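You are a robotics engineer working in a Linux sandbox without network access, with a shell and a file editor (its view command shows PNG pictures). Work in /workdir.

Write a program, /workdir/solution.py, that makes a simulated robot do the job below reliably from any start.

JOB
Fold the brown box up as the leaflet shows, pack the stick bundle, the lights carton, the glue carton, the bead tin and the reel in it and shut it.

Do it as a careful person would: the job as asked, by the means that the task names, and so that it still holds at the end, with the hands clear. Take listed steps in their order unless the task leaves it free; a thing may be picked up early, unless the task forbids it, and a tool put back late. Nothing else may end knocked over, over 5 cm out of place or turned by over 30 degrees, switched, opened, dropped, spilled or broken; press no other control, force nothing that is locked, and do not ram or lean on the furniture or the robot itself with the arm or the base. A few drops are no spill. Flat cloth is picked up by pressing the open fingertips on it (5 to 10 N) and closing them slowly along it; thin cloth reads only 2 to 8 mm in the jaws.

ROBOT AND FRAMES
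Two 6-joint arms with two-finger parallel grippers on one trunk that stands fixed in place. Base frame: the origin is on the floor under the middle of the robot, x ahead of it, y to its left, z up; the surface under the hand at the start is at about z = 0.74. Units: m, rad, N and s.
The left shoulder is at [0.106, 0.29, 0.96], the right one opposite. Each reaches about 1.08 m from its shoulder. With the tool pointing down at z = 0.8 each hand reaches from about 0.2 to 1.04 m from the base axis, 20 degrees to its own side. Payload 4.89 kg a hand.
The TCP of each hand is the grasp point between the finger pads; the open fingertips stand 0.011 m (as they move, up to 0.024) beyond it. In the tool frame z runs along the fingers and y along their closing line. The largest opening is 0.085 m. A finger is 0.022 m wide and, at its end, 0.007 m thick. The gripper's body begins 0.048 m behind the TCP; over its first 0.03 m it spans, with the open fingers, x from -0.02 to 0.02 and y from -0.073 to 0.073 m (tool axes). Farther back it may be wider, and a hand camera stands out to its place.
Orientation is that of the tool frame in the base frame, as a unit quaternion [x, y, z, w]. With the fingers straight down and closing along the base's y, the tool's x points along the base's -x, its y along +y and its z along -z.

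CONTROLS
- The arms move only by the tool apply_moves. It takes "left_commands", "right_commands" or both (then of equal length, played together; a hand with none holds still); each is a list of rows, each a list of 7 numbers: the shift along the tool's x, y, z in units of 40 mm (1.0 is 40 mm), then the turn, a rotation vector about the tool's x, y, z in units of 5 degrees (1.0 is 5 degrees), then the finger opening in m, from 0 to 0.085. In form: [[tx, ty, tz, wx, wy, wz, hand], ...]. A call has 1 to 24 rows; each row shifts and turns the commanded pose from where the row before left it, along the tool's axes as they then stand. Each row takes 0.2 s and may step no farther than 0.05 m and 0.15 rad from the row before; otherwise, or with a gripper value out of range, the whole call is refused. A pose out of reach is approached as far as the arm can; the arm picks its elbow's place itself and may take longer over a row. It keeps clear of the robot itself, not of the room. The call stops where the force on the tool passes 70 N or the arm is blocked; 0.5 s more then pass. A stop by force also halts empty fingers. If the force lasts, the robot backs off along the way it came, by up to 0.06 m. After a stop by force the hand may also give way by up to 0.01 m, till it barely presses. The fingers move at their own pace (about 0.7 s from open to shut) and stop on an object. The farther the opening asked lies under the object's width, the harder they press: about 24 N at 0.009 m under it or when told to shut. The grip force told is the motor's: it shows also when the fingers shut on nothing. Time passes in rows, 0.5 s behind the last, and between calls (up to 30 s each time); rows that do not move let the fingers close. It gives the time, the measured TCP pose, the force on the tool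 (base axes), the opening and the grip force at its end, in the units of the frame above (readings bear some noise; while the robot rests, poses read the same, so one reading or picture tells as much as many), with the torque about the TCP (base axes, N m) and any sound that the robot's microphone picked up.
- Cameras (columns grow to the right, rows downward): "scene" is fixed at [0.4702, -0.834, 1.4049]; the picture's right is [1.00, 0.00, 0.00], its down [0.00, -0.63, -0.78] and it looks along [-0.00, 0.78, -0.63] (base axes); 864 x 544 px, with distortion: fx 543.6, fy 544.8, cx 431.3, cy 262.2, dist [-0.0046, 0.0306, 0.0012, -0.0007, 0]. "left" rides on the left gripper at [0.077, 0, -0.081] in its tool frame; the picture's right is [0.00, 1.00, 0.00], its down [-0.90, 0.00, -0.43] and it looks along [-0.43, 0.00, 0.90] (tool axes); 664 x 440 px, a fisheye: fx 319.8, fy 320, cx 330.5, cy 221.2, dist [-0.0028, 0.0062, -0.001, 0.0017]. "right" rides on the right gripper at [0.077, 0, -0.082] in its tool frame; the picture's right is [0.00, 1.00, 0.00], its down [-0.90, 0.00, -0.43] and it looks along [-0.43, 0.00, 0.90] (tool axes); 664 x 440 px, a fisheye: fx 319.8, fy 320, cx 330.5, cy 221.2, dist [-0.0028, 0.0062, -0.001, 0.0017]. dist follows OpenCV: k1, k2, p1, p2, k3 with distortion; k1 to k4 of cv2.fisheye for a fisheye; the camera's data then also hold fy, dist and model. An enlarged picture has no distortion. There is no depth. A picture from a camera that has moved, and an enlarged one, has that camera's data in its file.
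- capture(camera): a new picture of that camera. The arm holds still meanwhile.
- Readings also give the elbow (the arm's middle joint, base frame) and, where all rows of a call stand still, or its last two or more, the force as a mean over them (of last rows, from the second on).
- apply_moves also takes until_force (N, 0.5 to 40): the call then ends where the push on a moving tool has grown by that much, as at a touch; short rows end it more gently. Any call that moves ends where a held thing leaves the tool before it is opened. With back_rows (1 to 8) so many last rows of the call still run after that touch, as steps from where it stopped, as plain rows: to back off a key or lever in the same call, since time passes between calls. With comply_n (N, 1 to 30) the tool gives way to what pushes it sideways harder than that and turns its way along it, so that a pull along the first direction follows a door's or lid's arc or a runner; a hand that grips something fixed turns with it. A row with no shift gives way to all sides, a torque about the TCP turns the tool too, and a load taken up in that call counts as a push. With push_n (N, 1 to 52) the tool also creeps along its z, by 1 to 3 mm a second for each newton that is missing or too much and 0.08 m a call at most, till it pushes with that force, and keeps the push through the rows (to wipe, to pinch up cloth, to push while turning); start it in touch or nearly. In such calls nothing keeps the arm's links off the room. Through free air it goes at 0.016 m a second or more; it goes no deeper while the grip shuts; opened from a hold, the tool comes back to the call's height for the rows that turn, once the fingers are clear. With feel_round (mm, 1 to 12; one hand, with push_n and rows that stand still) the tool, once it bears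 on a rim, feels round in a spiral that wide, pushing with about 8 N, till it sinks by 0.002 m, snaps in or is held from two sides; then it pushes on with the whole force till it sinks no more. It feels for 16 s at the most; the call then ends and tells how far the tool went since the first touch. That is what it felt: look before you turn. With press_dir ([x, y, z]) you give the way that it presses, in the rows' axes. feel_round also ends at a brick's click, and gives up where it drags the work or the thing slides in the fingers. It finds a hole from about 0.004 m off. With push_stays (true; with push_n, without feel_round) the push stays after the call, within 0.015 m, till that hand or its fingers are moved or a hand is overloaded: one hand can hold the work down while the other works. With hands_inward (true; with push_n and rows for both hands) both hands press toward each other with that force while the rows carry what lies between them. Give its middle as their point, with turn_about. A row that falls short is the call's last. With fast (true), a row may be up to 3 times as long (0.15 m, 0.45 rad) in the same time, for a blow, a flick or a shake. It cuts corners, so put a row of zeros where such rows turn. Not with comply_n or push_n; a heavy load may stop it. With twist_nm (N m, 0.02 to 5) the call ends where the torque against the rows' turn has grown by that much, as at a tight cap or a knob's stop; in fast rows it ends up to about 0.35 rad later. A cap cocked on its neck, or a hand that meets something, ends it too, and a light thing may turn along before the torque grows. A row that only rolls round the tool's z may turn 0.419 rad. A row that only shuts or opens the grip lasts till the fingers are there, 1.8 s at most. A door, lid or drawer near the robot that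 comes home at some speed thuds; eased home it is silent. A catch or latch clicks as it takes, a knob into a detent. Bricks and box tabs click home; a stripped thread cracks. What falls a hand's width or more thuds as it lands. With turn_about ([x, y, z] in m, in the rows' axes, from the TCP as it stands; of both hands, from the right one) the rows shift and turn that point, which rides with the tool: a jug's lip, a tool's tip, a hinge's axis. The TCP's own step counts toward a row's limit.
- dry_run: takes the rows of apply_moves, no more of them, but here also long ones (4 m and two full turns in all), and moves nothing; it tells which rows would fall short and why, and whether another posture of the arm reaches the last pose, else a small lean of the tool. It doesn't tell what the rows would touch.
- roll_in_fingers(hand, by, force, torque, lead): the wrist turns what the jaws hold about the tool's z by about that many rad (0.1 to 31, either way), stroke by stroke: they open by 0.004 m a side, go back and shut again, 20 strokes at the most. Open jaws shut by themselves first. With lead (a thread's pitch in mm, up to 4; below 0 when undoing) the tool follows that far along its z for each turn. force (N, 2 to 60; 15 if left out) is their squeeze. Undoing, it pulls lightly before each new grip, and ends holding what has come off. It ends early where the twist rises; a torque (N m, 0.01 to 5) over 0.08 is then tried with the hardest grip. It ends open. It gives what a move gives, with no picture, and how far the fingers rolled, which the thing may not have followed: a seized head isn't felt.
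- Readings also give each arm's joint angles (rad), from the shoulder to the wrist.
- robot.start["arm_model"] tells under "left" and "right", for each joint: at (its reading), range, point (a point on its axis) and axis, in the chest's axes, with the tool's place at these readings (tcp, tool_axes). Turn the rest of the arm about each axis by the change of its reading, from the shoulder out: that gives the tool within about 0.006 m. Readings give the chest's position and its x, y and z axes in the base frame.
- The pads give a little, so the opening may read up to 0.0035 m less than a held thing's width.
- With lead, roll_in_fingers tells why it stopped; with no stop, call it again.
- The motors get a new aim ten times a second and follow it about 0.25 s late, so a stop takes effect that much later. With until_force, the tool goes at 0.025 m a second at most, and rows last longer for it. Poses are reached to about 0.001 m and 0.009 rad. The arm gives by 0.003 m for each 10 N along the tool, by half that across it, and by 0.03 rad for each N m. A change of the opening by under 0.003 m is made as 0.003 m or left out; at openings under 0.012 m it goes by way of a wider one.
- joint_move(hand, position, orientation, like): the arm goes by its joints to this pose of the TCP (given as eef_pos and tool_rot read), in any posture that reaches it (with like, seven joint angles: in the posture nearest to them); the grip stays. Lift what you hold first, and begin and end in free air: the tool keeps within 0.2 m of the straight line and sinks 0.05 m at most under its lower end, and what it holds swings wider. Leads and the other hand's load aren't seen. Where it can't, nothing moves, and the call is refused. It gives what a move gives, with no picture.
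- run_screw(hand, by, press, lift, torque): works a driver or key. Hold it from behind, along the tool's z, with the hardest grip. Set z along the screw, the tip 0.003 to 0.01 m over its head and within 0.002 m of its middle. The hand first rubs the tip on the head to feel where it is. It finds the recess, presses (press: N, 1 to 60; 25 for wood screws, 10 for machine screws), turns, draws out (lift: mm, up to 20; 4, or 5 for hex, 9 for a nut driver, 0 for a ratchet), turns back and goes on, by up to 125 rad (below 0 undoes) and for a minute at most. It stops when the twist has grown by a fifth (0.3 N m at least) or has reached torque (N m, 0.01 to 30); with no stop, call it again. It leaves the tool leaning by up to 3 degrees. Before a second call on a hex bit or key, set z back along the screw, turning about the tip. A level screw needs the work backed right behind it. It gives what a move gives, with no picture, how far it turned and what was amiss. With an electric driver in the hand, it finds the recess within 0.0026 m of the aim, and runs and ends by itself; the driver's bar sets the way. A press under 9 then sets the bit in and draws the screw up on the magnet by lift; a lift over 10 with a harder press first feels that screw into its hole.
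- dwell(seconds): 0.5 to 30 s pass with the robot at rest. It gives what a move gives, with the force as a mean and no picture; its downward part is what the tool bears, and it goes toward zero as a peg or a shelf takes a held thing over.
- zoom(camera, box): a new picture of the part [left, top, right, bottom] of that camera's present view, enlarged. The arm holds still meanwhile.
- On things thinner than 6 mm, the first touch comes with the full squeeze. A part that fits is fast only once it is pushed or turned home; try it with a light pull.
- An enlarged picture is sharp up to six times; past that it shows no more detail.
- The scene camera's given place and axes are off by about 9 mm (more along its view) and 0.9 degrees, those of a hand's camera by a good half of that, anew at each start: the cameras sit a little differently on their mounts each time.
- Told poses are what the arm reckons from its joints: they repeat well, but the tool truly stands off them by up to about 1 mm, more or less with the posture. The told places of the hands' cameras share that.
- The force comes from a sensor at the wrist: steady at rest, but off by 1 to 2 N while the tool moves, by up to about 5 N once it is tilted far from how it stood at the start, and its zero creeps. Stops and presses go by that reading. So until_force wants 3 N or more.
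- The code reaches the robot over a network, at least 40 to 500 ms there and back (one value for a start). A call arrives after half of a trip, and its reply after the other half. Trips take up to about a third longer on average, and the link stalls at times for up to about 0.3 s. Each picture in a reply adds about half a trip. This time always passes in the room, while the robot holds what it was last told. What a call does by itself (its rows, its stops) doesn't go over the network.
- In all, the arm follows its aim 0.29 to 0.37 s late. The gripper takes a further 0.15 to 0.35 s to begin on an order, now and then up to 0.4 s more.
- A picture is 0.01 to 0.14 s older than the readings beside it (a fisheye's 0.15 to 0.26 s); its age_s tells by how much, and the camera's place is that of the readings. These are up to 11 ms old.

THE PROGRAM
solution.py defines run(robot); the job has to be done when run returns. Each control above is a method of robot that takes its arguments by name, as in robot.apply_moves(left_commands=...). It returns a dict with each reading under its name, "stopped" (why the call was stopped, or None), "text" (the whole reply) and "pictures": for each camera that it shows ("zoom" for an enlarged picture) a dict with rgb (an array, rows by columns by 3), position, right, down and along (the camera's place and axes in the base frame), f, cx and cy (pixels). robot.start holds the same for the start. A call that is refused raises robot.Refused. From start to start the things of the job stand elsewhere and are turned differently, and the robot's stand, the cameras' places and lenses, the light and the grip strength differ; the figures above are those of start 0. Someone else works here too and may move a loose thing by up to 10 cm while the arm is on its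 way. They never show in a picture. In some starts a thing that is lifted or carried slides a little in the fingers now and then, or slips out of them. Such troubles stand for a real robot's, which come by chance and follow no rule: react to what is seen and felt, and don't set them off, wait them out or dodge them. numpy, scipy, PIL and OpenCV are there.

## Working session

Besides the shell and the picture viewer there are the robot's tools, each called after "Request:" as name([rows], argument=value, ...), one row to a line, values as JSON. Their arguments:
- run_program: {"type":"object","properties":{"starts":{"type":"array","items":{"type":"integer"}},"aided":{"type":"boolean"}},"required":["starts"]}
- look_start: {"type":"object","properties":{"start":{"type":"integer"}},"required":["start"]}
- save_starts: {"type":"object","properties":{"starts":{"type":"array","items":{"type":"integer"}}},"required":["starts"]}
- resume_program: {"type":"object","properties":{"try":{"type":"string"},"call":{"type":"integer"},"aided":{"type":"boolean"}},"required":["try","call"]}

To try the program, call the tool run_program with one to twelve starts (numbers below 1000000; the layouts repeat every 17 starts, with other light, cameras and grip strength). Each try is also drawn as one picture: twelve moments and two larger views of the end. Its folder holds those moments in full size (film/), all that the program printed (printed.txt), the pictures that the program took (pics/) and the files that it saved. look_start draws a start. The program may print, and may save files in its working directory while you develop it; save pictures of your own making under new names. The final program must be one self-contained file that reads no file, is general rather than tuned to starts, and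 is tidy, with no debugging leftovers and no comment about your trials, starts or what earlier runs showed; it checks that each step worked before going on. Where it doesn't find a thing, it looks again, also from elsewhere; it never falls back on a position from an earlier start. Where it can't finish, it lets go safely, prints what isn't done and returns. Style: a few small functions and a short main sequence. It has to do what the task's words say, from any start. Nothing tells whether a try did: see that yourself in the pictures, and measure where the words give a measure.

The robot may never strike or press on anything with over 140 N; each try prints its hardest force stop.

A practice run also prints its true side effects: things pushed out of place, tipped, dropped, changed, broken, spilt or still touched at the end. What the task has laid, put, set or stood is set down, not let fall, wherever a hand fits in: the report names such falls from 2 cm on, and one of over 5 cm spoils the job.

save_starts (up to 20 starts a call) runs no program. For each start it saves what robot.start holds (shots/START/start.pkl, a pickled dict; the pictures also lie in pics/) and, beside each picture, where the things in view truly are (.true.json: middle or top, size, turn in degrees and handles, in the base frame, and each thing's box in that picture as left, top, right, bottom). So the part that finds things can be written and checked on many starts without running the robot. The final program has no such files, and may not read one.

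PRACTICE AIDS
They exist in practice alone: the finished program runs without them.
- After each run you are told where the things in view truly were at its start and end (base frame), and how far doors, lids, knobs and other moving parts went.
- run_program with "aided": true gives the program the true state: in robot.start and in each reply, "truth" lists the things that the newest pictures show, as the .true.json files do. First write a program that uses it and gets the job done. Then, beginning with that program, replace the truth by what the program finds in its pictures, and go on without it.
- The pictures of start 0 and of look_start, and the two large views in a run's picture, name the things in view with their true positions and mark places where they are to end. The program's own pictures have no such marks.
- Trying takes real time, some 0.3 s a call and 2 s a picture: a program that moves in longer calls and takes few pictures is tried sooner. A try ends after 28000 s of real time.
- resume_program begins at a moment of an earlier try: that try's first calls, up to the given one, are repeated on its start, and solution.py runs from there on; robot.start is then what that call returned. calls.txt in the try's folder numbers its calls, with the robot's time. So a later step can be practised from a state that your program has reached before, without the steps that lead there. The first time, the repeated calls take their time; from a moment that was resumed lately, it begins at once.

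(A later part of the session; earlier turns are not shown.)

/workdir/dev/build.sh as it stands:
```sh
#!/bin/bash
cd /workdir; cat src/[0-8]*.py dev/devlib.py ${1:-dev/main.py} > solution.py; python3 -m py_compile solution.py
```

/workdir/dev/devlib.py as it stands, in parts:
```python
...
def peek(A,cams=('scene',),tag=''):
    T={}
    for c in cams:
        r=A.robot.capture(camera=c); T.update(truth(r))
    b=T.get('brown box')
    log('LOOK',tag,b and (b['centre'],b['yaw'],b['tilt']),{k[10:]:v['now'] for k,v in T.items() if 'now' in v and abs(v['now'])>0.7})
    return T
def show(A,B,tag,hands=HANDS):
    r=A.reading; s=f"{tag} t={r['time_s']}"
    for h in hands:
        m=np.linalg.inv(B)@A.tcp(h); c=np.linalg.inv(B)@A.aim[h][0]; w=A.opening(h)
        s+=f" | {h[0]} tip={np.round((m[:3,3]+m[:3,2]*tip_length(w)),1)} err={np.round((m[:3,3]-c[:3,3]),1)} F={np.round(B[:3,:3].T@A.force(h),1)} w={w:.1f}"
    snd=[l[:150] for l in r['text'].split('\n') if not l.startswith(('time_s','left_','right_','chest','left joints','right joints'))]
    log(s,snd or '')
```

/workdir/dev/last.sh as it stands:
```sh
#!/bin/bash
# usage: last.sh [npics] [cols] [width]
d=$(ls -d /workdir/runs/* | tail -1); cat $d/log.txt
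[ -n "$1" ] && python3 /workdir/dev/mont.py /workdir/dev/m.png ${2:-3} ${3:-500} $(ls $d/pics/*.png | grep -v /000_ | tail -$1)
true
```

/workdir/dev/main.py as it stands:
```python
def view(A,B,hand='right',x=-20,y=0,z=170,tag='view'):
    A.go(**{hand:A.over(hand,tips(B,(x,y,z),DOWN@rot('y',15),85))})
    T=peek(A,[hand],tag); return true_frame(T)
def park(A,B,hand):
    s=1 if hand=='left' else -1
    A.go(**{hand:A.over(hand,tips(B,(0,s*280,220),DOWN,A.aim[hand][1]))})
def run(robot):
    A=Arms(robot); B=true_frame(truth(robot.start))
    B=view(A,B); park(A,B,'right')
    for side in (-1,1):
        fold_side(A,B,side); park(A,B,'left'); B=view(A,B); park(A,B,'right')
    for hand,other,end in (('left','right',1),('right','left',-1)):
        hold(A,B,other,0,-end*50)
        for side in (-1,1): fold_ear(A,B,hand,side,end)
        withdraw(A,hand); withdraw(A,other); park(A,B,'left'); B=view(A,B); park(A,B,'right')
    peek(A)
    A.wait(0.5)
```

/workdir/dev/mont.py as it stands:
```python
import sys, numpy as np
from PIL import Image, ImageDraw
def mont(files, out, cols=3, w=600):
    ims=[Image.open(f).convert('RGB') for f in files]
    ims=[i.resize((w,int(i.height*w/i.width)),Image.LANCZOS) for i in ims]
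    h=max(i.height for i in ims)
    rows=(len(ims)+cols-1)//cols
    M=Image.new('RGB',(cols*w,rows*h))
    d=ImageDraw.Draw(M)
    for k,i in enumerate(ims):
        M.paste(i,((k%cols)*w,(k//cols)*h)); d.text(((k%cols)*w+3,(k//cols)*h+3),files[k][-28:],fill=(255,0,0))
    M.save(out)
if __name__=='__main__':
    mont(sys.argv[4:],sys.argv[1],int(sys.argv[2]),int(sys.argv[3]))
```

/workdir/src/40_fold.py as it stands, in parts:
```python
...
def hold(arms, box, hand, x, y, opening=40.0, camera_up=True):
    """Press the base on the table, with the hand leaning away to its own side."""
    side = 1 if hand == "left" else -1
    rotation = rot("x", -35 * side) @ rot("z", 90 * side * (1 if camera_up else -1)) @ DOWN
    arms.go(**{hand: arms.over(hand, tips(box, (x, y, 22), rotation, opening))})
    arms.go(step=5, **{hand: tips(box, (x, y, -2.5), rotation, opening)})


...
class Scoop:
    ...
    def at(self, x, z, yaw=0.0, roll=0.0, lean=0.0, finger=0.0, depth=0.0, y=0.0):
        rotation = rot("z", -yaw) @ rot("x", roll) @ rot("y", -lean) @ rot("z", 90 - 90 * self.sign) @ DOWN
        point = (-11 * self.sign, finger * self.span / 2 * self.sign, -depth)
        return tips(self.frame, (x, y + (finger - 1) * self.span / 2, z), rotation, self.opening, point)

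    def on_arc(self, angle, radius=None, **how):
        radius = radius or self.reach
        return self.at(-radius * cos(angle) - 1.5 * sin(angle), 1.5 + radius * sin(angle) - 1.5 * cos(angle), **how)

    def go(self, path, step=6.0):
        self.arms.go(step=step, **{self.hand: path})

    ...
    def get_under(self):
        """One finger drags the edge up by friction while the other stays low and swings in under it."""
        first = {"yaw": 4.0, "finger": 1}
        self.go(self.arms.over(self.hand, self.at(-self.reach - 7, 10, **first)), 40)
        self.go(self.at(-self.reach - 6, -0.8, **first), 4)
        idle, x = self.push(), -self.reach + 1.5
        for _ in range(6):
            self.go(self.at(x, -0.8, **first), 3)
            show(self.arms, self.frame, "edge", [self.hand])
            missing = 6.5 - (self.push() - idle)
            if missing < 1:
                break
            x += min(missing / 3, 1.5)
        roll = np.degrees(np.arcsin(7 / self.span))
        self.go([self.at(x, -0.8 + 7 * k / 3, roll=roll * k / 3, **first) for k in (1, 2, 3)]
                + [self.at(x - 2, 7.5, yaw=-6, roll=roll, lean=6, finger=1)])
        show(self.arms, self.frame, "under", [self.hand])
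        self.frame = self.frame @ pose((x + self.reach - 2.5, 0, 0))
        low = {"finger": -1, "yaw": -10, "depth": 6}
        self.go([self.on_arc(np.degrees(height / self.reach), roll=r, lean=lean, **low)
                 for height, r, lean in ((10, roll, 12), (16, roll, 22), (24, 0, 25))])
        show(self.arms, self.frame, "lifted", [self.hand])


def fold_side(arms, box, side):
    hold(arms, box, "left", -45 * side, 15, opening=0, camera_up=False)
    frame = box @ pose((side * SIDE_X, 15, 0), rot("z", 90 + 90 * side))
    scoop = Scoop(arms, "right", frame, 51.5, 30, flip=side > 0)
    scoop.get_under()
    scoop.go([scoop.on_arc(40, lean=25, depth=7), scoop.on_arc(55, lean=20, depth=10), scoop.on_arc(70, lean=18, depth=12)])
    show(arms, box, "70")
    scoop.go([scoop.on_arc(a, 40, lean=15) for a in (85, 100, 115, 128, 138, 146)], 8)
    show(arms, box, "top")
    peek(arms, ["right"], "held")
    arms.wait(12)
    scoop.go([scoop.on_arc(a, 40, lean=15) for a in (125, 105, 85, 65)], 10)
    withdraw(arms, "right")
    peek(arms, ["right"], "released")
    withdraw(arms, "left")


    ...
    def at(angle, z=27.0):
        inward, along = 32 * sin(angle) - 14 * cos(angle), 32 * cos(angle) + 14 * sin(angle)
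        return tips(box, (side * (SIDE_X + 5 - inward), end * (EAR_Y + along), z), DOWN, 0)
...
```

View /workdir/start0/pics/000_scene.png

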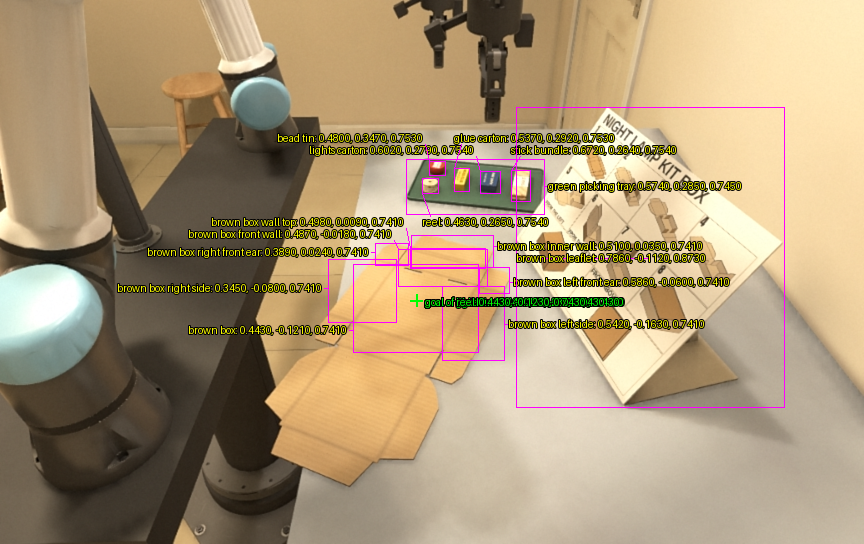

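```bash
cd /workdir && for r in 004 005 006 007 008 009 010 011; do echo "== $r"; (cat runs/${r}_start10/log.txt 2>/dev/null || cat runs/${r}_start10/printed.txt) | cut -c1-170 | head -22; done; ls runs/013_start10
```

```text
== 004
above t 5.6 pos [0.4497, -0.5596, 0.7746] cmd [ 0.45  -0.56   0.775] F [0.3, 0.1, 0.1] w 0.0853 None
STOP stopped in row 15 (right hand): the force on the tool changed by as much as was asked; the commanded pose now lies on the row's line, as far along as the tool got
touch t 9.1 pos [0.4497, -0.5598, 0.751] cmd [ 0.4497 -0.5598  0.751 ] F [0.4, 0.5, 0.4] w 0.0853 stopped in row 15 (right hand): the force on the tool changed by as much
dwell t 10.1 pos [0.4497, -0.5598, 0.751] cmd [ 0.4497 -0.5598  0.751 ] F [0.1, 0.1, 0.4] w 0.0853 None
deeper t 11.1 pos [0.4497, -0.5598, 0.7509] cmd [ 0.4497 -0.5598  0.749 ] F [-0.8, 0.8, 5.4] w 0.0853 None
deeper t 12.0 pos [0.4497, -0.5599, 0.7509] cmd [ 0.4497 -0.5598  0.747 ] F [-1.8, 1.3, 11.2] w 0.0857 None
same t 12.9 pos [0.4497, -0.5599, 0.7509] cmd [ 0.4497 -0.5598  0.747 ] F [-1.8, 1.4, 11.2] w 0.0857 None
up t 13.8 pos [0.4497, -0.5599, 0.7668] cmd [ 0.4497 -0.5598  0.767 ] F [-0.1, 0.6, -0.7] w 0.0853 None
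above t 16.3 pos [0.4502, -0.5599, 0.7748] cmd [ 0.45  -0.56   0.775] F [0.1, 0.2, -0.5] w 0.0605 None
STOP stopped in row 11 (right hand): the force on the tool changed by as much as was asked; the commanded pose now lies on the row's line, as far along as the tool got
touch t 19.0 pos [0.45, -0.5601, 0.7588] cmd [ 0.45   -0.5601  0.7588] F [0.6, 0.3, 1.1] w 0.0605 stopped in row 11 (right hand): the force on the tool changed by as much
dwell t 20.1 pos [0.45, -0.56, 0.7588] cmd [ 0.45   -0.5601  0.7588] F [0.3, 0.2, 0.5] w 0.0605 None
deeper t 21.0 pos [0.45, -0.5601, 0.7587] cmd [ 0.45   -0.5601  0.7568] F [-0.7, 0.7, 5.6] w 0.0605 None
deeper t 21.9 pos [0.45, -0.5602, 0.7585] cmd [ 0.45   -0.5601  0.7548] F [-1.6, 1.0, 11.0] w 0.0612 None
same t 22.9 pos [0.45, -0.5602, 0.7585] cmd [ 0.45   -0.5601  0.7548] F [-1.7, 1.0, 11.0] w 0.0612 None
up t 23.8 pos [0.4499, -0.5601, 0.7744] cmd [ 0.45   -0.5601  0.7748] F [0.1, 0.0, -0.5] w 0.0605 None
above t 26.0 pos [0.4499, -0.56, 0.7748] cmd [ 0.45  -0.56   0.775] F [0.1, -0.2, -0.5] w 0.0403 None
STOP stopped in row 9 (right hand): the force on the tool changed by as much as was asked; the commanded pose now lies on the row's line, as far along as the tool got
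touch t 28.4 pos [0.4498, -0.5598, 0.7624] cmd [ 0.4498 -0.5598  0.7624] F [0.6, 0.0, 0.5] w 0.0403 stopped in row 9 (right hand): the force on the tool changed by as muc
dwell t 29.4 pos [0.4498, -0.5598, 0.7624] cmd [ 0.4498 -0.5598  0.7624] F [0.1, 0.1, 0.4] w 0.0403 None
deeper t 30.3 pos [0.4498, -0.5598, 0.7624] cmd [ 0.4498 -0.5598  0.7604] F [-0.6, 0.6, 5.7] w 0.0403 None
deeper t 31.2 pos [0.4498, -0.5599, 0.7623] cmd [ 0.4498 -0.5598  0.7584] F [-1.7, 1.0, 11.0] w 0.0407 None
== 005
[ 0.3345 -0.3022  1.0084] 1.0001299328581845
== 006
above t=4.1 | l tip=[10.2 50.2 15.4] err=[0.1 0.1 0.4] F=[-0.2  0.2  0.1] w=0.0 | r tip=[-155.   -30.    10.1] err=[ 0.  -0.   0.1] F=[ 0.2  0.  -0.1] w=0.0 
STOP stopped in row 8 (left hand): the force on the tool changed by as much as was asked; the c
touch t=6.2 | l tip=[10.2 49.8  7.7] err=[0. 0. 0.] F=[0.1 0.5 1. ] w=0.0 | r tip=[-155.  -30.   10.] err=[ 0. -0. -0.] F=[0.3 0.2 0.1] w=0.0 
press t=7.1 | l tip=[10.2 49.7  7.3] err=[-0.1 -0.1  4.6] F=[-2.1  1.  10.9] w=0.0 | r tip=[-155.1  -30.    10.1] err=[-0.1 -0.   0.1] F=[ 0.2 -0.1  0.2] w=0.0 
low t=8.1 | l tip=[10.2 49.7  7.3] err=[-0.1 -0.1  4.6] F=[-2.1  1.  10.9] w=0.0 | r tip=[-155.2  -29.6    1. ] err=[-0.2  0.4  0.6] F=[-0.   0.2  0.2] w=0.0 
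STOP stopped in row 16 (right hand): the force on the tool changed by as much as was asked; the
edge t=11.8 | l tip=[10.4 49.8  7.7] err=[0.2 0.  5. ] F=[0.9 0.  0.7] w=0.0 | r tip=[-142.8  -30.2    0.5] err=[0. 0. 0.] F=[-0.2  0.3  0. ] w=0.0 
edge at -131.7947430575982
arc0 t=12.7 | l tip=[10.2 49.8  7.7] err=[0. 0. 5.] F=[0.1 0.3 0.8] w=0.0 | r tip=[-141.8  -30.1    0.5] err=[ 0.1 -0.1  0.1] F=[-0.9  0.2  0.7] w=0.0 
arc3 t=13.8 | l tip=[10.2 49.8  7.7] err=[0. 0. 5.] F=[-0.1 -0.   0.6] w=0.0 | r tip=[-141.7  -30.1    2.8] err=[ 0.1 -0.1 -0.3] F=[-0.3  0.6 -0.3] w=0.0 
arc6 t=14.9 | l tip=[10.2 49.8  7.7] err=[0. 0. 5.] F=[-0.3 -0.1  0.8] w=0.0 | r tip=[-141.6  -29.9    5.6] err=[ 0.1  0.1 -0.1] F=[-0.3  0.3 -0.3] w=0.0 
arc10 t=16.1 | l tip=[10.2 49.8  7.7] err=[0. 0. 5.] F=[-0.2 -0.   0.8] w=0.0 | r tip=[-141.4  -29.9    8.7] err=[-0.1  0.1 -0.5] F=[ 0.2  0.2 -0.2] w=0.0 
LOOK  ([0.465, -0.13, 0.741], 180.0, 0) {}
arc20 t=17.9 | l tip=[10.2 49.8  7.7] err=[0. 0. 5.] F=[0.1 0.1 1.1] w=0.0 | r tip=[-139.3  -29.7   17.4] err=[ 0.1  0.3 -0.3] F=[ 0.2  0.  -0.2] w=0.0 
arc30 t=19.6 | l tip=[10.2 49.8  7.7] err=[0. 0. 5.] F=[0.1 0.4 0.9] w=0.0 | r tip=[-135.7  -30.3   25.5] err=[ 0.1 -0.3 -0.2] F=[ 0.2  0.1 -0.6] w=0.0 
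LOOK  ([0.465, -0.13, 0.741], 180.0, 0) {}
arc45 t=21.9 | l tip=[10.2 49.8  7.7] err=[0. 0. 5.] F=[0.  0.  0.4] w=0.0 | r tip=[-127.9  -29.9   35.9] err=[ 0.2  0.1 -0.2] F=[ 0.1 -0.1 -0.4] w=0.0 
arc60 t=24.0 | l tip=[10.2 49.8  7.7] err=[0. 0. 5.] F=[0.1 0.  0.7] w=0.0 | r tip=[-117.6  -29.5   43.7] err=[ 0.3  0.5 -0.5] F=[-0.1 -0.2 -0.4] w=0.0 
LOOK  ([0.465, -0.13, 0.741], 180.0, 0) {}
LOOK  ([0.465, -0.13, 0.741], 180.0, 0) {}
LOOK released ([0.465, -0.13, 0.741], 180.0, 0) {}
== 007
above t=4.1 | l tip=[ 9.9 30.4 15.2] err=[-0.   0.3  0.2] F=[-0.2  0.5 -0.2] w=0.0 | r tip=[-155.   -30.1   10.1] err=[ 0.  -0.1  0.1] F=[0.2 0.1 0.2] w=0.0 
press t=5.8 | l tip=[ 9.9 30.3  7.1] err=[-0.1  0.3  8.1] F=[-3.8  1.9 18.8] w=0.0 | r tip=[-155.3  -30.    10.2] err=[-0.3 -0.   0.2] F=[ 0.2 -0.3  0. ] w=0.0 
low t=6.8 | l tip=[ 9.9 30.3  7.2] err=[-0.1  0.3  8.1] F=[-3.5  1.6 19.1] w=0.0 | r tip=[-150.3  -30.1   -0. ] err=[-0.3 -0.1 -0. ] F=[-0.1  0.6  0.2] w=0.0 
edge t=7.7 | l tip=[ 9.9 30.3  7.2] err=[-0.1  0.3  8.1] F=[-3.7  1.8 19.1] w=0.0 | r tip=[-145.   -29.8    0.3] err=[-0.   0.2  0.3] F=[-0.3 -0.  -0.2] w=0.0 
edge t=8.6 | l tip=[ 9.9 30.3  7.2] err=[-0.1  0.3  8.1] F=[-4.   1.6 18.9] w=0.0 | r tip=[-144.9  -29.8    0.4] err=[-0.4  0.2  0.4] F=[-0.2  0.2 -0.3] w=0.0 
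edge t=9.5 | l tip=[ 9.9 30.2  7.2] err=[-0.1  0.2  8.1] F=[-3.9  1.9 19.4] w=0.0 | r tip=[-143.8  -29.8    0.4] err=[0.2 0.2 0.4] F=[-0.1  0.1 -0.3] w=0.0 
edge t=10.4 | l tip=[ 9.9 30.2  7.2] err=[-0.1  0.2  8.1] F=[-3.8  1.8 18.8] w=0.0 | r tip=[-143.8  -29.9    0.4] err=[-0.3  0.1  0.4] F=[-0.2 -0.  -0.2] w=0.0 
edge t=11.4 | l tip=[ 9.9 30.2  7.2] err=[-0.1  0.2  8.1] F=[-3.6  1.9 18.8] w=0.0 | r tip=[-143.8  -29.9    0.4] err=[-0.8  0.1  0.4] F=[ 0.   0.  -0.2] w=0.0 
edge t=12.3 | l tip=[10.  30.2  7.2] err=[-0.   0.2  8.1] F=[-3.3  1.5 18.8] w=0.0 | r tip=[-143.4  -29.8   -0.2] err=[-0.8  0.2 -0.2] F=[-2.3  1.1 -0.3] w=0.0 
edge t=13.2 | l tip=[10.  30.2  7.2] err=[-0.   0.2  8.1] F=[-3.2  1.6 18.8] w=0.0 | r tip=[-143.2  -29.9   -0.2] err=[-1.1  0.1 -0.2] F=[-4.2 -0.1  0. ] w=0.0 
edge t=14.1 | l tip=[10.  30.2  7.2] err=[-0.   0.2  8.1] F=[-3.3  1.5 18.6] w=0.0 | r tip=[-143.2  -29.9   -0.2] err=[-1.6  0.1 -0.2] F=[-4.  -0.3  0.2] w=0.0 
edge t=15.0 | l tip=[10.5 30.1  7.2] err=[0.4 0.1 8.1] F=[-2.5  1.1 18.7] w=0.0 | r tip=[-142.2  -30.4   -0.1] err=[-1.1 -0.4 -0.1] F=[-5.1  0.7  0.1] w=0.0 
arc2 t=16.0 | l tip=[10.5 30.1  7.2] err=[0.4 0.1 8.1] F=[-2.2  1.4 18.5] w=0.0 | r tip=[-142.4  -30.6    1.6] err=[-1.3 -0.6 -0.2] F=[-3.6  0.1 -1.1] w=0.0 
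arc4 t=16.9 | l tip=[10.5 30.   6.9] err=[0.4 0.  7.8] F=[-1.8  1.  18.3] w=0.0 | r tip=[-142.2  -30.5    3.3] err=[-1.1 -0.5 -0.3] F=[-3.9 -0.1 -1.9] w=0.0 
arc6 t=17.8 | l tip=[10.5 30.   6.9] err=[0.4 0.  7.8] F=[-1.8  1.1 17.9] w=0.0 | r tip=[-142.2  -30.4    4.8] err=[-1.2 -0.4 -0.6] F=[-4.1 -0.1 -1.8] w=0.0 
arc10 t=18.9 | l tip=[10.6 30.   6.9] err=[0.5 0.1 7.8] F=[-1.6  1.2 18.1] w=0.0 | r tip=[-140.3  -30.     9.1] err=[0.2 0.  0.1] F=[ 0.2  0.3 -0.7] w=0.0 
LOOK  ([0.465, -0.13, 0.741], 180.0, 0) {}
arc20 t=20.7 | l tip=[10.6 29.9  6.9] err=[ 0.5 -0.   7.8] F=[-1.5  1.  18.6] w=0.0 | r tip=[-138.8  -29.6   17.2] err=[-0.4  0.4 -0.4] F=[ 0.2  0.2 -0.4] w=0.0 
arc30 t=22.6 | l tip=[10.6 29.9  6.9] err=[ 0.5 -0.   7.8] F=[-1.5  0.8 18.4] w=0.0 | r tip=[-135.4  -30.2   25.7] err=[-0.5 -0.2 -0.1] F=[-0.2  0.4 -0.3] w=0.0 
LOOK  ([0.465, -0.13, 0.741], 180.0, 0) {}
arc45 t=24.8 | l tip=[10.6 29.9  6.9] err=[ 0.5 -0.   7.8] F=[-1.5  1.2 18.1] w=0.0 | r tip=[-127.6  -30.2   36.3] err=[-0.6 -0.2 -0.1] F=[ 0.2  0.2 -0.6] w=0.0 
arc60 t=26.9 | l tip=[10.6 29.9  6.9] err=[ 0.5 -0.   7.8] F=[-2.1  0.5 18.6] w=0.0 | r tip=[-117.1  -29.9   44.4] err=[-0.5  0.1 -0.2] F=[-0.5  0.3 -0.3] w=0.0 
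== 008
above t=4.3 | l tip=[40.5 -0.2 15.4] err=[ 0.5 -0.2  0.4] F=[-0.1  0.5  0. ] w=0.0 | r tip=[-114.1    0.7   11.8] err=[ 1.   0.7 -0.4] F=[0.2 0.3 0.4] w=50.4 
press t=6.1 | l tip=[40.3 -0.4  8.1] err=[ 0.3 -0.1 11.9] F=[-6.8  2.6 26. ] w=0.0 | r tip=[-115.1    0.9   11.9] err=[ 0.   0.9 -0.3] F=[0.2 0.2 0.1] w=50.4 
low t=7.0 | l tip=[40.4 -0.3  7.9] err=[ 0.3 -0.1 11.8] F=[-7.1  2.7 26.8] w=0.0 | r tip=[-113.2    0.6    3. ] err=[-0.1  0.6  0.2] F=[-0.1  0.1  0.3] w=50.4 
edge-133.0 t=7.9 | l tip=[40.4 -0.3  7.9] err=[ 0.3 -0.1 11.8] F=[-6.6  2.6 26.8] w=0.0 | r tip=[-108.4    0.9    2.9] err=[-0.3  0.9  0.1] F=[-0.2  0.1  0. ] w=50.4 
edge-132.3 t=8.8 | l tip=[40.5 -0.3  8. ] err=[ 0.4 -0.1 11.9] F=[-6.6  2.4 26.2] w=0.0 | r tip=[-108.3    0.8    2.8] err=[-0.9  0.8 -0. ] F=[-0.2 -0.  -0.2] w=50.4 
edge-131.6 t=9.7 | l tip=[40.5 -0.3  8. ] err=[ 0.4 -0.1 11.9] F=[-6.6  2.5 26.3] w=0.0 | r tip=[-107.3    1.     3.1] err=[-0.6  1.   0.3] F=[-0.5 -0.  -0.4] w=50.4 
edge-130.9 t=10.7 | l tip=[40.5 -0.3  8. ] err=[ 0.4 -0.1 11.9] F=[-6.4  2.8 26.2] w=0.0 | r tip=[-106.8    1.     3.2] err=[-0.8  1.   0.3] F=[-2.4 -0.6 -0.7] w=50.8 
edge-130.2 t=11.6 | l tip=[40.6 -0.3  8. ] err=[ 0.5 -0.1 11.9] F=[-6.3  2.3 26.1] w=0.0 | r tip=[-106.2    1.2    2.8] err=[-0.9  1.1 -0.2] F=[-4.7  0.9  1.5] w=51.1 
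edge-129.5 t=12.5 | l tip=[40.6 -0.3  8. ] err=[ 0.5 -0.1 11.9] F=[-6.   2.3 25.9] w=0.0 | r tip=[-106.2    1.1    2.8] err=[-1.5  1.  -0.2] F=[-4.8  0.6  1.4] w=51.1 
edge-128.8 t=13.4 | l tip=[40.9 -0.4  8. ] err=[ 0.7 -0.2 11.9] F=[-5.2  2.  25.9] w=0.0 | r tip=[-106.     1.     2.8] err=[-2.   0.9 -0.2] F=[-5.5  0.7 -0.4] w=51.1 
edge-128.1 t=14.3 | l tip=[40.8 -0.2  7.7] err=[ 0.7 -0.  11.6] F=[-4.8  2.  25.4] w=0.0 | r tip=[-105.5    0.7    2.9] err=[-2.2  0.7 -0.1] F=[-6.6 -0.9  0.2] w=51.5 
edge-127.4 t=15.2 | l tip=[41.3 -0.3  7.7] err=[ 1.2 -0.1 11.6] F=[-3.3  1.5 25.2] w=0.0 | r tip=[-105.1    0.8    2.8] err=[-2.4  0.7 -0.3] F=[-7.7  0.7  0.5] w=51.8 
edge-126.7 t=16.1 | l tip=[41.7 -0.3  7.8] err=[ 1.5 -0.1 11.7] F=[-3.1  1.3 25.2] w=0.0 | r tip=[-105.     0.8    2.8] err=[-3.   0.7 -0.3] F=[-7.4  0.6  0.1] w=51.8 
edge-126.0 t=17.1 | l tip=[41.9 -0.4  7.9] err=[ 1.7 -0.2 11.7] F=[-2.1  1.5 24.9] w=0.0 | r tip=[-104.6    0.6    2.7] err=[-3.3  0.5 -0.4] F=[-8.4  0.9  0.4] w=51.8 
arc15 t=18.6 | l tip=[42.3 -0.6  7.9] err=[ 2.1 -0.4 11.7] F=[-1.6  1.3 25. ] w=0.0 | r tip=[-102.8    0.4   18.1] err=[-2.7  0.4 -1.4] F=[-6.8 -0.6 -2.5] w=51.5 
LOOK  ([0.466, -0.131, 0.741], 180.0, 0) {'right side': 13.1}
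arc20 t=19.8 | l tip=[42.4 -0.6  7.9] err=[ 2.2 -0.4 11.7] F=[-1.6  0.9 24.9] w=0.0 | r tip=[-98.8   0.3  24.9] err=[-0.   0.2  0.1] F=[ 0.8  0.4 -0.8] w=50.4 
arc30 t=21.1 | l tip=[42.4 -0.6  7.9] err=[ 2.2 -0.4 11.7] F=[-1.3  1.2 24.9] w=0.0 | r tip=[-95.4   0.5  32.7] err=[-0.4  0.3 -0.2] F=[ 0.4  0.  -0.6] w=50.4 
LOOK  ([0.466, -0.131, 0.741], 180.0, 0) {}
arc45 t=22.9 | l tip=[42.4 -0.6  7.9] err=[ 2.2 -0.4 11.7] F=[-1.4  1.  25.2] w=0.0 | r tip=[-86.4   0.9  43.1] err=[ 0.4  0.8 -0.5] F=[0.2 0.  0.3] w=50.4 
arc60 t=24.4 | l tip=[42.4 -0.6  7.9] err=[ 2.2 -0.4 11.7] F=[-1.7  1.  24.8] w=0.0 | r tip=[-75.9   0.7  51.8] err=[0.2 0.6 0. ] F=[ 0.7  0.5 -0.2] w=50.4 
LOOK  ([0.466, -0.131, 0.741], 180.0, 0) {}
== 009
press t=6.0 | l tip=[40.3 -0.1  8. ] err=[ 0.3  0.1 11.9] F=[-6.9  2.3 26.6] w=0.0 | r tip=[-115.8  -14.9    2.7] err=[-0.4  0.2  0.9] F=[0.3 0.2 0.5] w=50.4 
edge t=7.6 | l tip=[40.4 -0.1  8. ] err=[ 0.3  0.1 11.9] F=[-6.5  2.7 26.7] w=0.0 | r tip=[-106.8  -14.1    3.8] err=[-0.9  1.   1.9] F=[-2.5 -0.   3.8] w=50.8 
roll t=9.0 | l tip=[40.4 -0.2  8. ] err=[ 0.4 -0.  11.9] F=[-6.7  2.5 26.7] w=0.0 | r tip=[-106.6  -14.6    5.8] err=[-0.7  0.5  1.2] F=[0.4 0.9 0. ] w=50.4 
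LOOK  ([0.464, -0.13, 0.741], 179.0, 0) {}
[-132.1901  -20.9275    0.4   ]
yaw t=10.7 | l tip=[40.8 -0.2  8. ] err=[ 0.7 -0.  11.9] F=[-5.8  2.  25.9] w=0.0 | r tip=[-103.7   -7.4   13.1] err=[-1.   0.4  1.5] F=[-0.2  0.8  1.4] w=50.4 
LOOK  ([0.464, -0.13, 0.741], 179.0, 0) {}
arc10 t=11.9 | r tip=[-100.7   -7.1   19.2] err=[-0.7  0.5  0.7] F=[-0.   1.  -0.7] w=50.4 
arc20 t=13.0 | r tip=[-99.   -7.6  26.7] err=[-0.6  0.   1.1] F=[ 0.7  1.2 -0.6] w=50.4 
LOOK  ([0.464, -0.13, 0.741], 179.0, 0) {}
arc30 t=14.2 | r tip=[-95.5  -7.   33.2] err=[-0.   0.6  0.8] F=[ 0.3  0.9 -0.5] w=50.4 
arc40 t=15.4 | r tip=[-91.5  -6.8  39.2] err=[-0.   0.8  0.7] F=[ 0.3  0.8 -0.6] w=50.4 
LOOK  ([0.464, -0.13, 0.741], 179.0, 0) {}
arc50 t=16.6 | r tip=[-87.3  -6.8  44.6] err=[-0.8  0.8  0.7] F=[ 0.4  0.8 -0.9] w=50.4 
arc60 t=17.7 | r tip=[-80.9  -6.6  48.8] err=[-0.1  0.9  0.5] F=[ 0.3  0.7 -0.2] w=50.4 
LOOK  ([0.464, -0.13, 0.741], 179.0, 0) {}
LOOK released ([0.464, -0.13, 0.741], 179.0, 0) {}
arc75 t=23.6 | r tip=[-71.1  -7.1  53.4] err=[-0.4  0.5  0.6] F=[-0.   1.  -0.4] w=50.4 
arc90 t=24.9 | r tip=[-60.5  -6.3  55.1] err=[-0.6  1.3  0.4] F=[0.4 0.9 0.1] w=50.4 
LOOK  ([0.464, -0.13, 0.741], 179.0, 0) {}
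LOOK released ([0.464, -0.13, 0.741], 179.0, 0) {}
LOOK later ([0.465, -0.13, 0.741], 179.0, 0) {}
== 010
variant 4 0
press t=8.9 | r tip=[-114.5  -12.1    1.8] err=[-0.7  0.6  0.7] F=[ 0.2 -0.2  1.7] w=50.4 
edge t=10.0 | r tip=[-109.1  -12.2    2. ] err=[-1.1  0.5  0.8] F=[-1.5  0.8  2.6] w=50.8 
edge t=10.9 | r tip=[-107.7  -12.5    2. ] err=[-1.3  0.2  0.8] F=[-1.7  0.3  3. ] w=50.8 
edge t=11.8 | r tip=[-107.1  -12.3    1.7] err=[-2.1  0.4  0.5] F=[-3.9  1.   3.1] w=51.1 
edge t=12.8 | r tip=[-106.6  -12.2    2.1] err=[-3.   0.4  0.7] F=[-7.3  0.8  4. ] w=51.8 
roll t=14.1 | r tip=[-105.8  -12.6    4.3] err=[-2.2  0.2  0.3] F=[-4.4  1.1  1.3] w=51.1 
LOOK  ([0.465, -0.131, 0.741], 180.0, 0) {'right side': 5.5}
yaw t=15.6 | r tip=[-105.5   -8.2   10.3] err=[-3.6 -0.2  0.5] F=[-8.4 -2.1  1.3] w=52.6 
LOOK  ([0.465, -0.131, 0.741], 180.0, 0) {'right side': 6.2}
arc10 t=17.1 | r tip=[-103.9   -8.    18. ] err=[-3.7 -0.3 -0.7] F=[-7.8 -2.6 -2.1] w=51.8 
arc20 t=18.2 | r tip=[-102.    -7.8   25. ] err=[-3.4 -0.  -0.8] F=[-7.1 -0.7 -2.1] w=51.8 
LOOK  ([0.466, -0.13, 0.741], 179.0, 0) {'right side': 20.8}
arc30 t=19.4 | r tip=[-99.2  -7.9  31.4] err=[-3.4 -0.2 -1.2] F=[-7.2 -0.9 -1.9] w=51.8 
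arc40 t=20.5 | r tip=[-94.9  -7.8  38.1] err=[-3.2 -0.  -0.6] F=[-8.1 -1.1  0.6] w=51.8 
LOOK  ([0.467, -0.13, 0.741], 179.0, 0) {'right side': 37.8}
arc50 t=21.7 | r tip=[-89.4  -7.9  43.8] err=[-2.7 -0.1 -0.3] F=[-6.7 -0.6  0.8] w=51.8 
arc60 t=22.9 | r tip=[-82.9  -7.5  48.4] err=[-2.   0.3  0. ] F=[-5.2 -0.3  0.8] w=51.5 
LOOK  ([0.467, -0.13, 0.741], 179.0, 0) {'right side': 56.8}
LOOK released ([0.467, -0.13, 0.741], 179.0, 0) {'right side': 26.1}
arc75 t=28.7 | r tip=[-72.1  -6.9  52.2] err=[-1.3  0.8 -0.7] F=[-3.2  2.3 -2.9] w=50.8 
arc90 t=30.0 | r tip=[-60.8  -7.   55.2] err=[-0.8  0.7  0.4] F=[-3.7  0.7 -1.3] w=51.1 
== 011
press t=5.8 | l tip=[60.5  9.9  8.8] err=[ 0.5  0.2 12.7] F=[-6.7  1.2 30.5] w=0.0 | r tip=[-149.7  -10.4   -0.1] err=[0.4 0.6 0.6] F=[-0.   0.1  0.1] w=29.9 
edge t=7.2 | r tip=[-143.8  -10.3    0.4] err=[-2.5  0.6  1.1] F=[-9.8 -1.1  4.1] w=29.9 
roll t=8.5 | r tip=[-142.8  -10.7    2.9] err=[-1.6 -0.1  0.2] F=[-3.7  0.9 -1.5] w=29.9 
LOOK  ([0.465, -0.13, 0.741], 180.0, 0) {'right side': 5.4}
yaw t=9.5 | r tip=[-142.5  -11.7    3.8] err=[-2.9  0.1  1.1] F=[-8.7  0.2  1.6] w=30.2 
LOOK  ([0.465, -0.13, 0.741], 179.0, 0) {'right side': 6.6}
90 t=13.2 | r tip=[-92.4 -10.   48.8] err=[-0.1 -0.   7.9] F=[-5.4 -1.4 18.5] w=31.3 
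arc90 t=15.3 | r tip=[-92.6  -9.8  48.7] err=[-0.3  0.3  7.8] F=[-5.9 -1.9 19.5] w=31.7 
LOOK held ([0.468, -0.131, 0.741], 180.0, 0) {'right side': 83.4}
LOOK released ([0.468, -0.131, 0.741], 180.0, 0) {'right side': 31.7}
arc115 t=19.7 | r tip=[-71.3  -9.4  47.3] err=[2.9 0.6 9.6] F=[ 3.3 -1.4 20.7] w=31.7 
LOOK held ([0.468, -0.131, 0.741], 180.0, 0) {'right side': 107.7}
LOOK released ([0.468, -0.131, 0.741], 180.0, 0) {'right side': 32.0}
STOP stopped in row 8 (right hand): the held thing left the tool; the commanded pose is now the
arc135 t=25.7 | r tip=[-62.3  -9.7  31.6] err=[0. 0. 0.] F=[-1.7  0.3  1.9] w=29.9 
LOOK held ([0.469, -0.131, 0.741], 180.0, 0) {'right side': 127.9}
LOOK released ([0.475, -0.131, 0.741], 179.0, 0) {'right side': 69.9}
arc150 t=33.7 | r tip=[-55.3 -10.   23.9] err=[0.1 0.  2.9] F=[-2.7 -0.   8.8] w=30.2 
LOOK held ([0.475, -0.131, 0.741], 179.0, 0) {'right side': 137.3, 'right back ear': -4.8, 'right front ear': -4.8}
LOOK released ([0.478, -0.132, 0.741], 179.0, 0) {'right side': 74.5, 'right back ear': -0.8, 'right front ear': -0.8}
arc165 t=40.6 | r tip=[-51.2 -10.1  19.9] err=[-0.3 -0.1  7.8] F=[-7.8 -0.6 21.4] w=31.7 
LOOK held ([0.478, -0.132, 0.741], 179.0, 0) {'right side': 144.6, 'right back ear': -19.7, 'right front ear': -19.8}
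calls.txt
film
film.png
log.txt
pics
printed.txt
solution.py
```

```bash
cd /workdir && python3 - <<'EOF'
import re
s=open('src/40_fold.py').read()
a=s.index('        first = {"yaw": 4.0, "finger": 1}')
b=s.index('def fold_side')
s=s[:a]+'''        first = {"yaw": 4.0, "finger": 1}
        self.go(self.arms.over(self.hand, self.at(-self.reach - 7, 10, **first)), 40)
        x = -self.reach + 6.5
        self.go([self.at(-self.reach - 6, -0.8, **first), self.at(x, -0.8, **first)], 4)
        show(self.arms, self.frame, "edge", [self.hand])
        roll = np.degrees(np.arcsin(7.5 / self.span))
        self.go([self.at(x, -0.8 + 7.5 * k / 2, roll=roll * k / 2, **first) for k in (1, 2)]
                + [self.at(x - 3, 8, yaw=-6, roll=roll, lean=6, finger=1)])
        show(self.arms, self.frame, "under", [self.hand])
        peek(self.arms, [self.hand], "under")
        low = {"finger": -1, "yaw": -10, "depth": 6}
        self.go([self.on_arc(np.degrees(height / self.reach), self.reach - over, roll=r, lean=lean, **low)
                 for height, over, r, lean in ((10, 6, roll, 13), (16, 5, roll, 22), (24, 4, 0, 27))])
        show(self.arms, self.frame, "lifted", [self.hand])
        peek(self.arms, [self.hand], "lifted")


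'''+s[b:]
s=s.replace("scoop.go([scoop.on_arc(40, lean=25, depth=7), scoop.on_arc(55, lean=20, depth=10), scoop.on_arc(70, lean=18, depth=12)])",
"scoop.go([scoop.on_arc(40, 49, lean=25, depth=7), scoop.on_arc(55, 50, lean=20, depth=10), scoop.on_arc(70, lean=18, depth=12)])")
s=s.replace("(x, y, -2.5)","(x, y, -4)")
open('src/40_fold.py','w').write(s)
EOF
dev/build.sh
```

```text
(no output)
```

Request:
run_program(starts=[10], aided=true)

```text
start 10: the program ran to its end; ended at 231 s after 83 calls; force stops 0; side effects: none; picture: runs/014_start10/film.png
truly, at the start (base frame, m): brown box middle [0.464, -0.13, 0.741], turned 179.0 degrees; stick bundle middle [0.568, 0.344, 0.754], turned -45.0 degrees; brown box inside top [0.464, -0.132, 0.743], turned 179.0 degrees; lights carton middle [0.517, 0.293, 0.754], turned -45.0 degrees; glue carton middle [0.471, 0.246, 0.753], turned -45.0 degrees; bead tin middle [0.394, 0.228, 0.753], turned -45.0 degrees; reel middle [0.454, 0.169, 0.754], turned -45.0 degrees; brown box left side middle [0.571, -0.131, 0.741], turned to -0.0 degrees (shut 90.0, open 0.0); brown box left back ear middle [0.57, -0.243, 0.741], turned to 0.0 degrees (shut 90.0, open 0.0); brown box left front ear middle [0.572, -0.019, 0.741], turned to -0.0 degrees (shut 90.0, open 0.0); brown box back wall middle [0.463, -0.242, 0.741], turned to -0.0 degrees (shut 90.0, open 0.0); brown box leaflet middle [0.779, -0.181, 0.873], turned -104.0 degrees; brown box front wall middle [0.465, -0.018, 0.741], turned to -0.0 degrees (shut 90.0, open 0.0); brown box wall top middle [0.465, 0.011, 0.741], turned to -0.0 degrees (shut 90.0, open 0.0); brown box right side middle [0.356, -0.129, 0.741], turned to -0.0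 degrees (shut 90.0, open 0.0); brown box inner wall middle [0.465, 0.04, 0.741], turned to -0.0 degrees (shut 90.0, open 0.0)
truly, at the end (base frame, m): brown box middle [0.482, -0.151, 0.741], turned 179.0 degrees; stick bundle middle [0.568, 0.344, 0.754], turned -45.0 degrees; brown box inside top [0.482, -0.153, 0.743], turned 179.0 degrees; lights carton middle [0.517, 0.293, 0.754], turned -45.0 degrees; glue carton middle [0.471, 0.246, 0.753], turned -45.0 degrees; bead tin middle [0.394, 0.228, 0.753], turned -45.0 degrees; reel middle [0.454, 0.169, 0.754], turned -45.0 degrees; brown box lid flap middle [0.479, -0.473, 0.742], turned to 0.0 degrees (shut 90.0, open 0.0); brown box lid middle [0.48, -0.37, 0.741], turned to 0.0 degrees (shut 90.0, open 0.0); brown box right lid wing middle [0.383, -0.373, 0.742], turned to 0.1 degrees (shut 90.0, open 0.0); brown box left lid wing middle [0.577, -0.375, 0.742], turned to 0.1 degrees (shut 90.0, open 0.0); brown box inner wall middle [0.484, 0.018, 0.744], turned to 0.9 degrees (shut 90.0, open 0.0); brown box wall top middle [0.484, -0.01, 0.742], turned to 0.5 degrees (shut 90.0, open 0.0); brown box right front ear middle [0.404, -0.04, 0.769], turned to 20.0 degrees (shut 90.0, open 0.0); green picking tray middle [0.498, 0.273, 0.745], turned -45.0 degrees; brown box left back ear middle [0.54, -0.241, 0.772], turned to 77.7 degrees (shut 90.0, open 0.0)
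truly, parts that move: brown box left side turns from 90 (shut) to 0 (open) degrees: -0 at the start, -0 to 140.8 on the way, 79.3 at the end; brown box left back ear turns from 90 (shut) to 0 (open) degrees: 0 at the start, -12.8 to 131.8 on the way, 77.7 at the end; brown box left front ear turns from 90 (shut) to 0 (open) degrees: -0 at the start, -12.8 to -0 on the way, -1.2 at the end; brown box back wall turns from 90 (shut) to 0 (open) degrees: -0 at the start, -0 to 2.1 on the way, -0 at the end; brown box front wall turns from 90 (shut) to 0 (open) degrees: -0 at the start, -8.3 to 1 on the way, 0.9 at the end; brown box wall top turns from 90 (shut) to 0 (open) degrees: -0 at the start, -0 to 6.3 on the way, 0.5 at the end; brown box right side turns from 90 (shut) to 0 (open) degrees: -0 at the start, -0 to 138.5 on the way, 72.7 at the end; brown box inner wall turns from 90 (shut) to 0 (open) degrees: -0 at the start, -0 to 1.1 on the way, 0.9 at the end
```

```bash
cd /workdir && dev/last.sh 30 5 380 | cut -c1-330
```

```text
LOOK view ([0.464, -0.13, 0.741], 179.0, 0) {}
edge t=16.8 | r tip=[-62.6 -20.8   0.1] err=[-4.9 -0.1  0.9] F=[-10.6   0.1   5.4] w=29.9 
under t=18.3 | r tip=[-61.  -22.8   3.9] err=[-4.1 -0.7  0.8] F=[-9.3 -0.6  5. ] w=30.2 
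LOOK under ([0.465, -0.13, 0.741], 179.0, 0) {'right side': 6.9}
lifted t=20.1 | r tip=[-56.6 -23.6   9.7] err=[-2.6 -0.5 -1.4] F=[-4.3 -1.7 -2.6] w=29.9 
LOOK lifted ([0.466, -0.131, 0.741], 180.0, 0) {'right side': 20.4}
70 t=22.8 | l tip=[47.5 14.5  8.7] err=[ 2.2 -0.2 12.5] F=[-0.2 -0.8 28. ] w=0.0 | r tip=[-110.    -6.4   34.1] err=[-2.9  0.1 -0.4] F=[-4.4  0.4  1.5] w=29.9 
top t=25.5 | l tip=[47.5 14.4  8.7] err=[ 2.2 -0.2 12.5] F=[ 0.3 -1.1 27.4] w=0.0 | r tip=[-61.4  -5.7  25.2] err=[-1.8  0.6  2.9] F=[-3.8  0.9  7.9] w=29.9 
LOOK held ([0.466, -0.131, 0.741], -180.0, 0) {'right side': 137.7, 'right back ear': -5.4, 'right front ear': -5.4}
LOOK released ([0.467, -0.131, 0.741], -180.0, 0) {'right side': 82.3, 'right front ear': -0.8}
LOOK view ([0.466, -0.13, 0.741], -180.0, 0) {'right side': 82.3, 'right back ear': -0.8, 'right front ear': -0.8}
edge t=65.4 | r tip=[-63.2 -20.9   0.4] err=[-5.2 -0.1  1.2] F=[-18.5  -0.2  -0.1] w=29.9 
under t=66.9 | r tip=[-61.6 -22.2   4.4] err=[-4.6 -0.2  1.4] F=[-18.5   0.    0. ] w=29.9 
LOOK under ([0.465, -0.131, 0.741], -180.0, 0) {'right side': 80.8, 'left side': 9.4, 'right front ear': -0.8, 'right back ear': -0.8}
lifted t=68.7 | r tip=[-55.7 -23.6  11.2] err=[-1.7 -0.5  0.1] F=[-8.  -0.6 -2.4] w=30.2 
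LOOK lifted ([0.465, -0.131, 0.741], -180.0, 0) {'right side': 80.8, 'left side': 25.7, 'right front ear': -0.8, 'right back ear': -0.8}
70 t=71.4 | l tip=[-46.6  15.3   8.7] err=[-1.5  0.5 12.6] F=[-8.2  2.4 28.4] w=0.0 | r tip=[107.6  36.5  33.8] err=[ 0.5  0.  -0.7] F=[ 3.9 -0.6 -1.3] w=30.2 
top t=74.1 | l tip=[-46.5  15.2   8.7] err=[-1.5  0.4 12.6] F=[-8.   2.1 28.4] w=0.0 | r tip=[62.2 36.3 25.3] err=[ 2.5 -0.3  3. ] F=[ 6.5 -1.3  7.3] w=31.0 
LOOK held ([0.465, -0.131, 0.741], -180.0, 0) {'left side': 139.2, 'right side': 80.8, 'left front ear': -8.0, 'right front ear': -0.8, 'right back ear': -0.8, 'left back ear': -8.0}
LOOK released ([0.465, -0.131, 0.741], -180.0, 0) {'right side': 80.8, 'right front ear': -0.8, 'left side': 83.7, 'right back ear': -0.8, 'left front ear': -0.8}
LOOK view ([0.466, -0.131, 0.741], -180.0, 0) {'right side': 80.8, 'left side': 83.7, 'right back ear': -0.8, 'left back ear': -0.8, 'left front ear': -0.8}
ear t=117.4 | l tip=[-59.8  78.7  28.5] err=[-4.6 10.4  1.5] F=[-13.4  33.5   9.1] w=0.0 | r tip=[  6.2 -57.4   8.9] err=[ 5.2 -6.8 12.5] F=[  8.1 -16.6  31.5] w=43.9 
LOOK held ([0.481, -0.158, 0.744], -179.0, 2) {'right front ear': 36.7, 'back wall': 2.1, 'right side': 103.1, 'front wall': -8.3, 'wall top': 6.3, 'right back ear': -1.2, 'left side': 83.7, 'left back ear': -0.8}
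ear t=139.0 | l tip=[54.2 68.1 28.3] err=[-0.8  0.4  1.3] F=[-0.5  0.4 -0.6] w=0.0 | r tip=[  5.2 -53.7   7.7] err=[ 4.4 -3.5 11.3] F=[ 6.5 -4.9 32.4] w=42.8 
LOOK held ([0.483, -0.156, 0.741], 179.0, 0) {'left front ear': -1.3, 'front wall': 1.0, 'right side': 82.4, 'inner wall': 1.1, 'right back ear': -1.1, 'left side': 83.7, 'right front ear': 20.2}
STOP stopped in row 3 (right hand): the held thing left the tool; the commanded pose is now the measured one
LOOK view ([0.48, -0.154, 0.741], 179.0, 0) {'right side': 82.3, 'right front ear': 20.1, 'left side': 83.6, 'right back ear': -1.1, 'left front ear': -1.3, 'inner wall': 1.0}
ear t=180.5 | l tip=[ 2.5 52.9  8.4] err=[ 2.2  2.9 12. ] F=[-0.9  7.6 26.2] w=42.8 | r tip=[-55.6 -67.7  26.9] err=[-0.6 -0.  -0.1] F=[ 1.1 -0.6  0. ] w=0.0 
LOOK held ([0.485, -0.15, 0.741], -179.0, 0) {'right back ear': 145.3, 'right side': 74.0, 'right front ear': 20.1, 'left front ear': -1.3, 'left side': 83.6, 'inner wall': 1.0}
ear t=202.3 | l tip=[ 1.6 51.8  8.6] err=[ 1.5  1.7 12.1] F=[-2.9  4.7 27.3] w=42.8 | r tip=[ 54.4 -68.   27. ] err=[-0.7 -0.3 -0. ] F=[-0.2 -0.8  0.5] w=0.0 
LOOK held ([0.483, -0.151, 0.741], 179.0, 0) {'left back ear': 131.7, 'front wall': 1.0, 'left side': 82.0, 'right front ear': 20.1, 'left front ear': -1.2, 'right side': 72.7, 'inner wall': 1.0}
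STOP stopped in row 4 (left hand): the held thing left the tool; the commanded pose is now the measured one
LOOK view ([0.482, -0.151, 0.741], 179.0, 0) {'right side': 72.7, 'right back ear': 85.6, 'left side': 79.3, 'left back ear': 77.7, 'right front ear': 20.0, 'front wall': 0.9, 'left front ear': -1.2}
LOOK  ([0.482, -0.151, 0.741], 179.0, 0) {'inner wall': 0.9, 'right front ear': 20.0, 'left back ear': 77.7}
```

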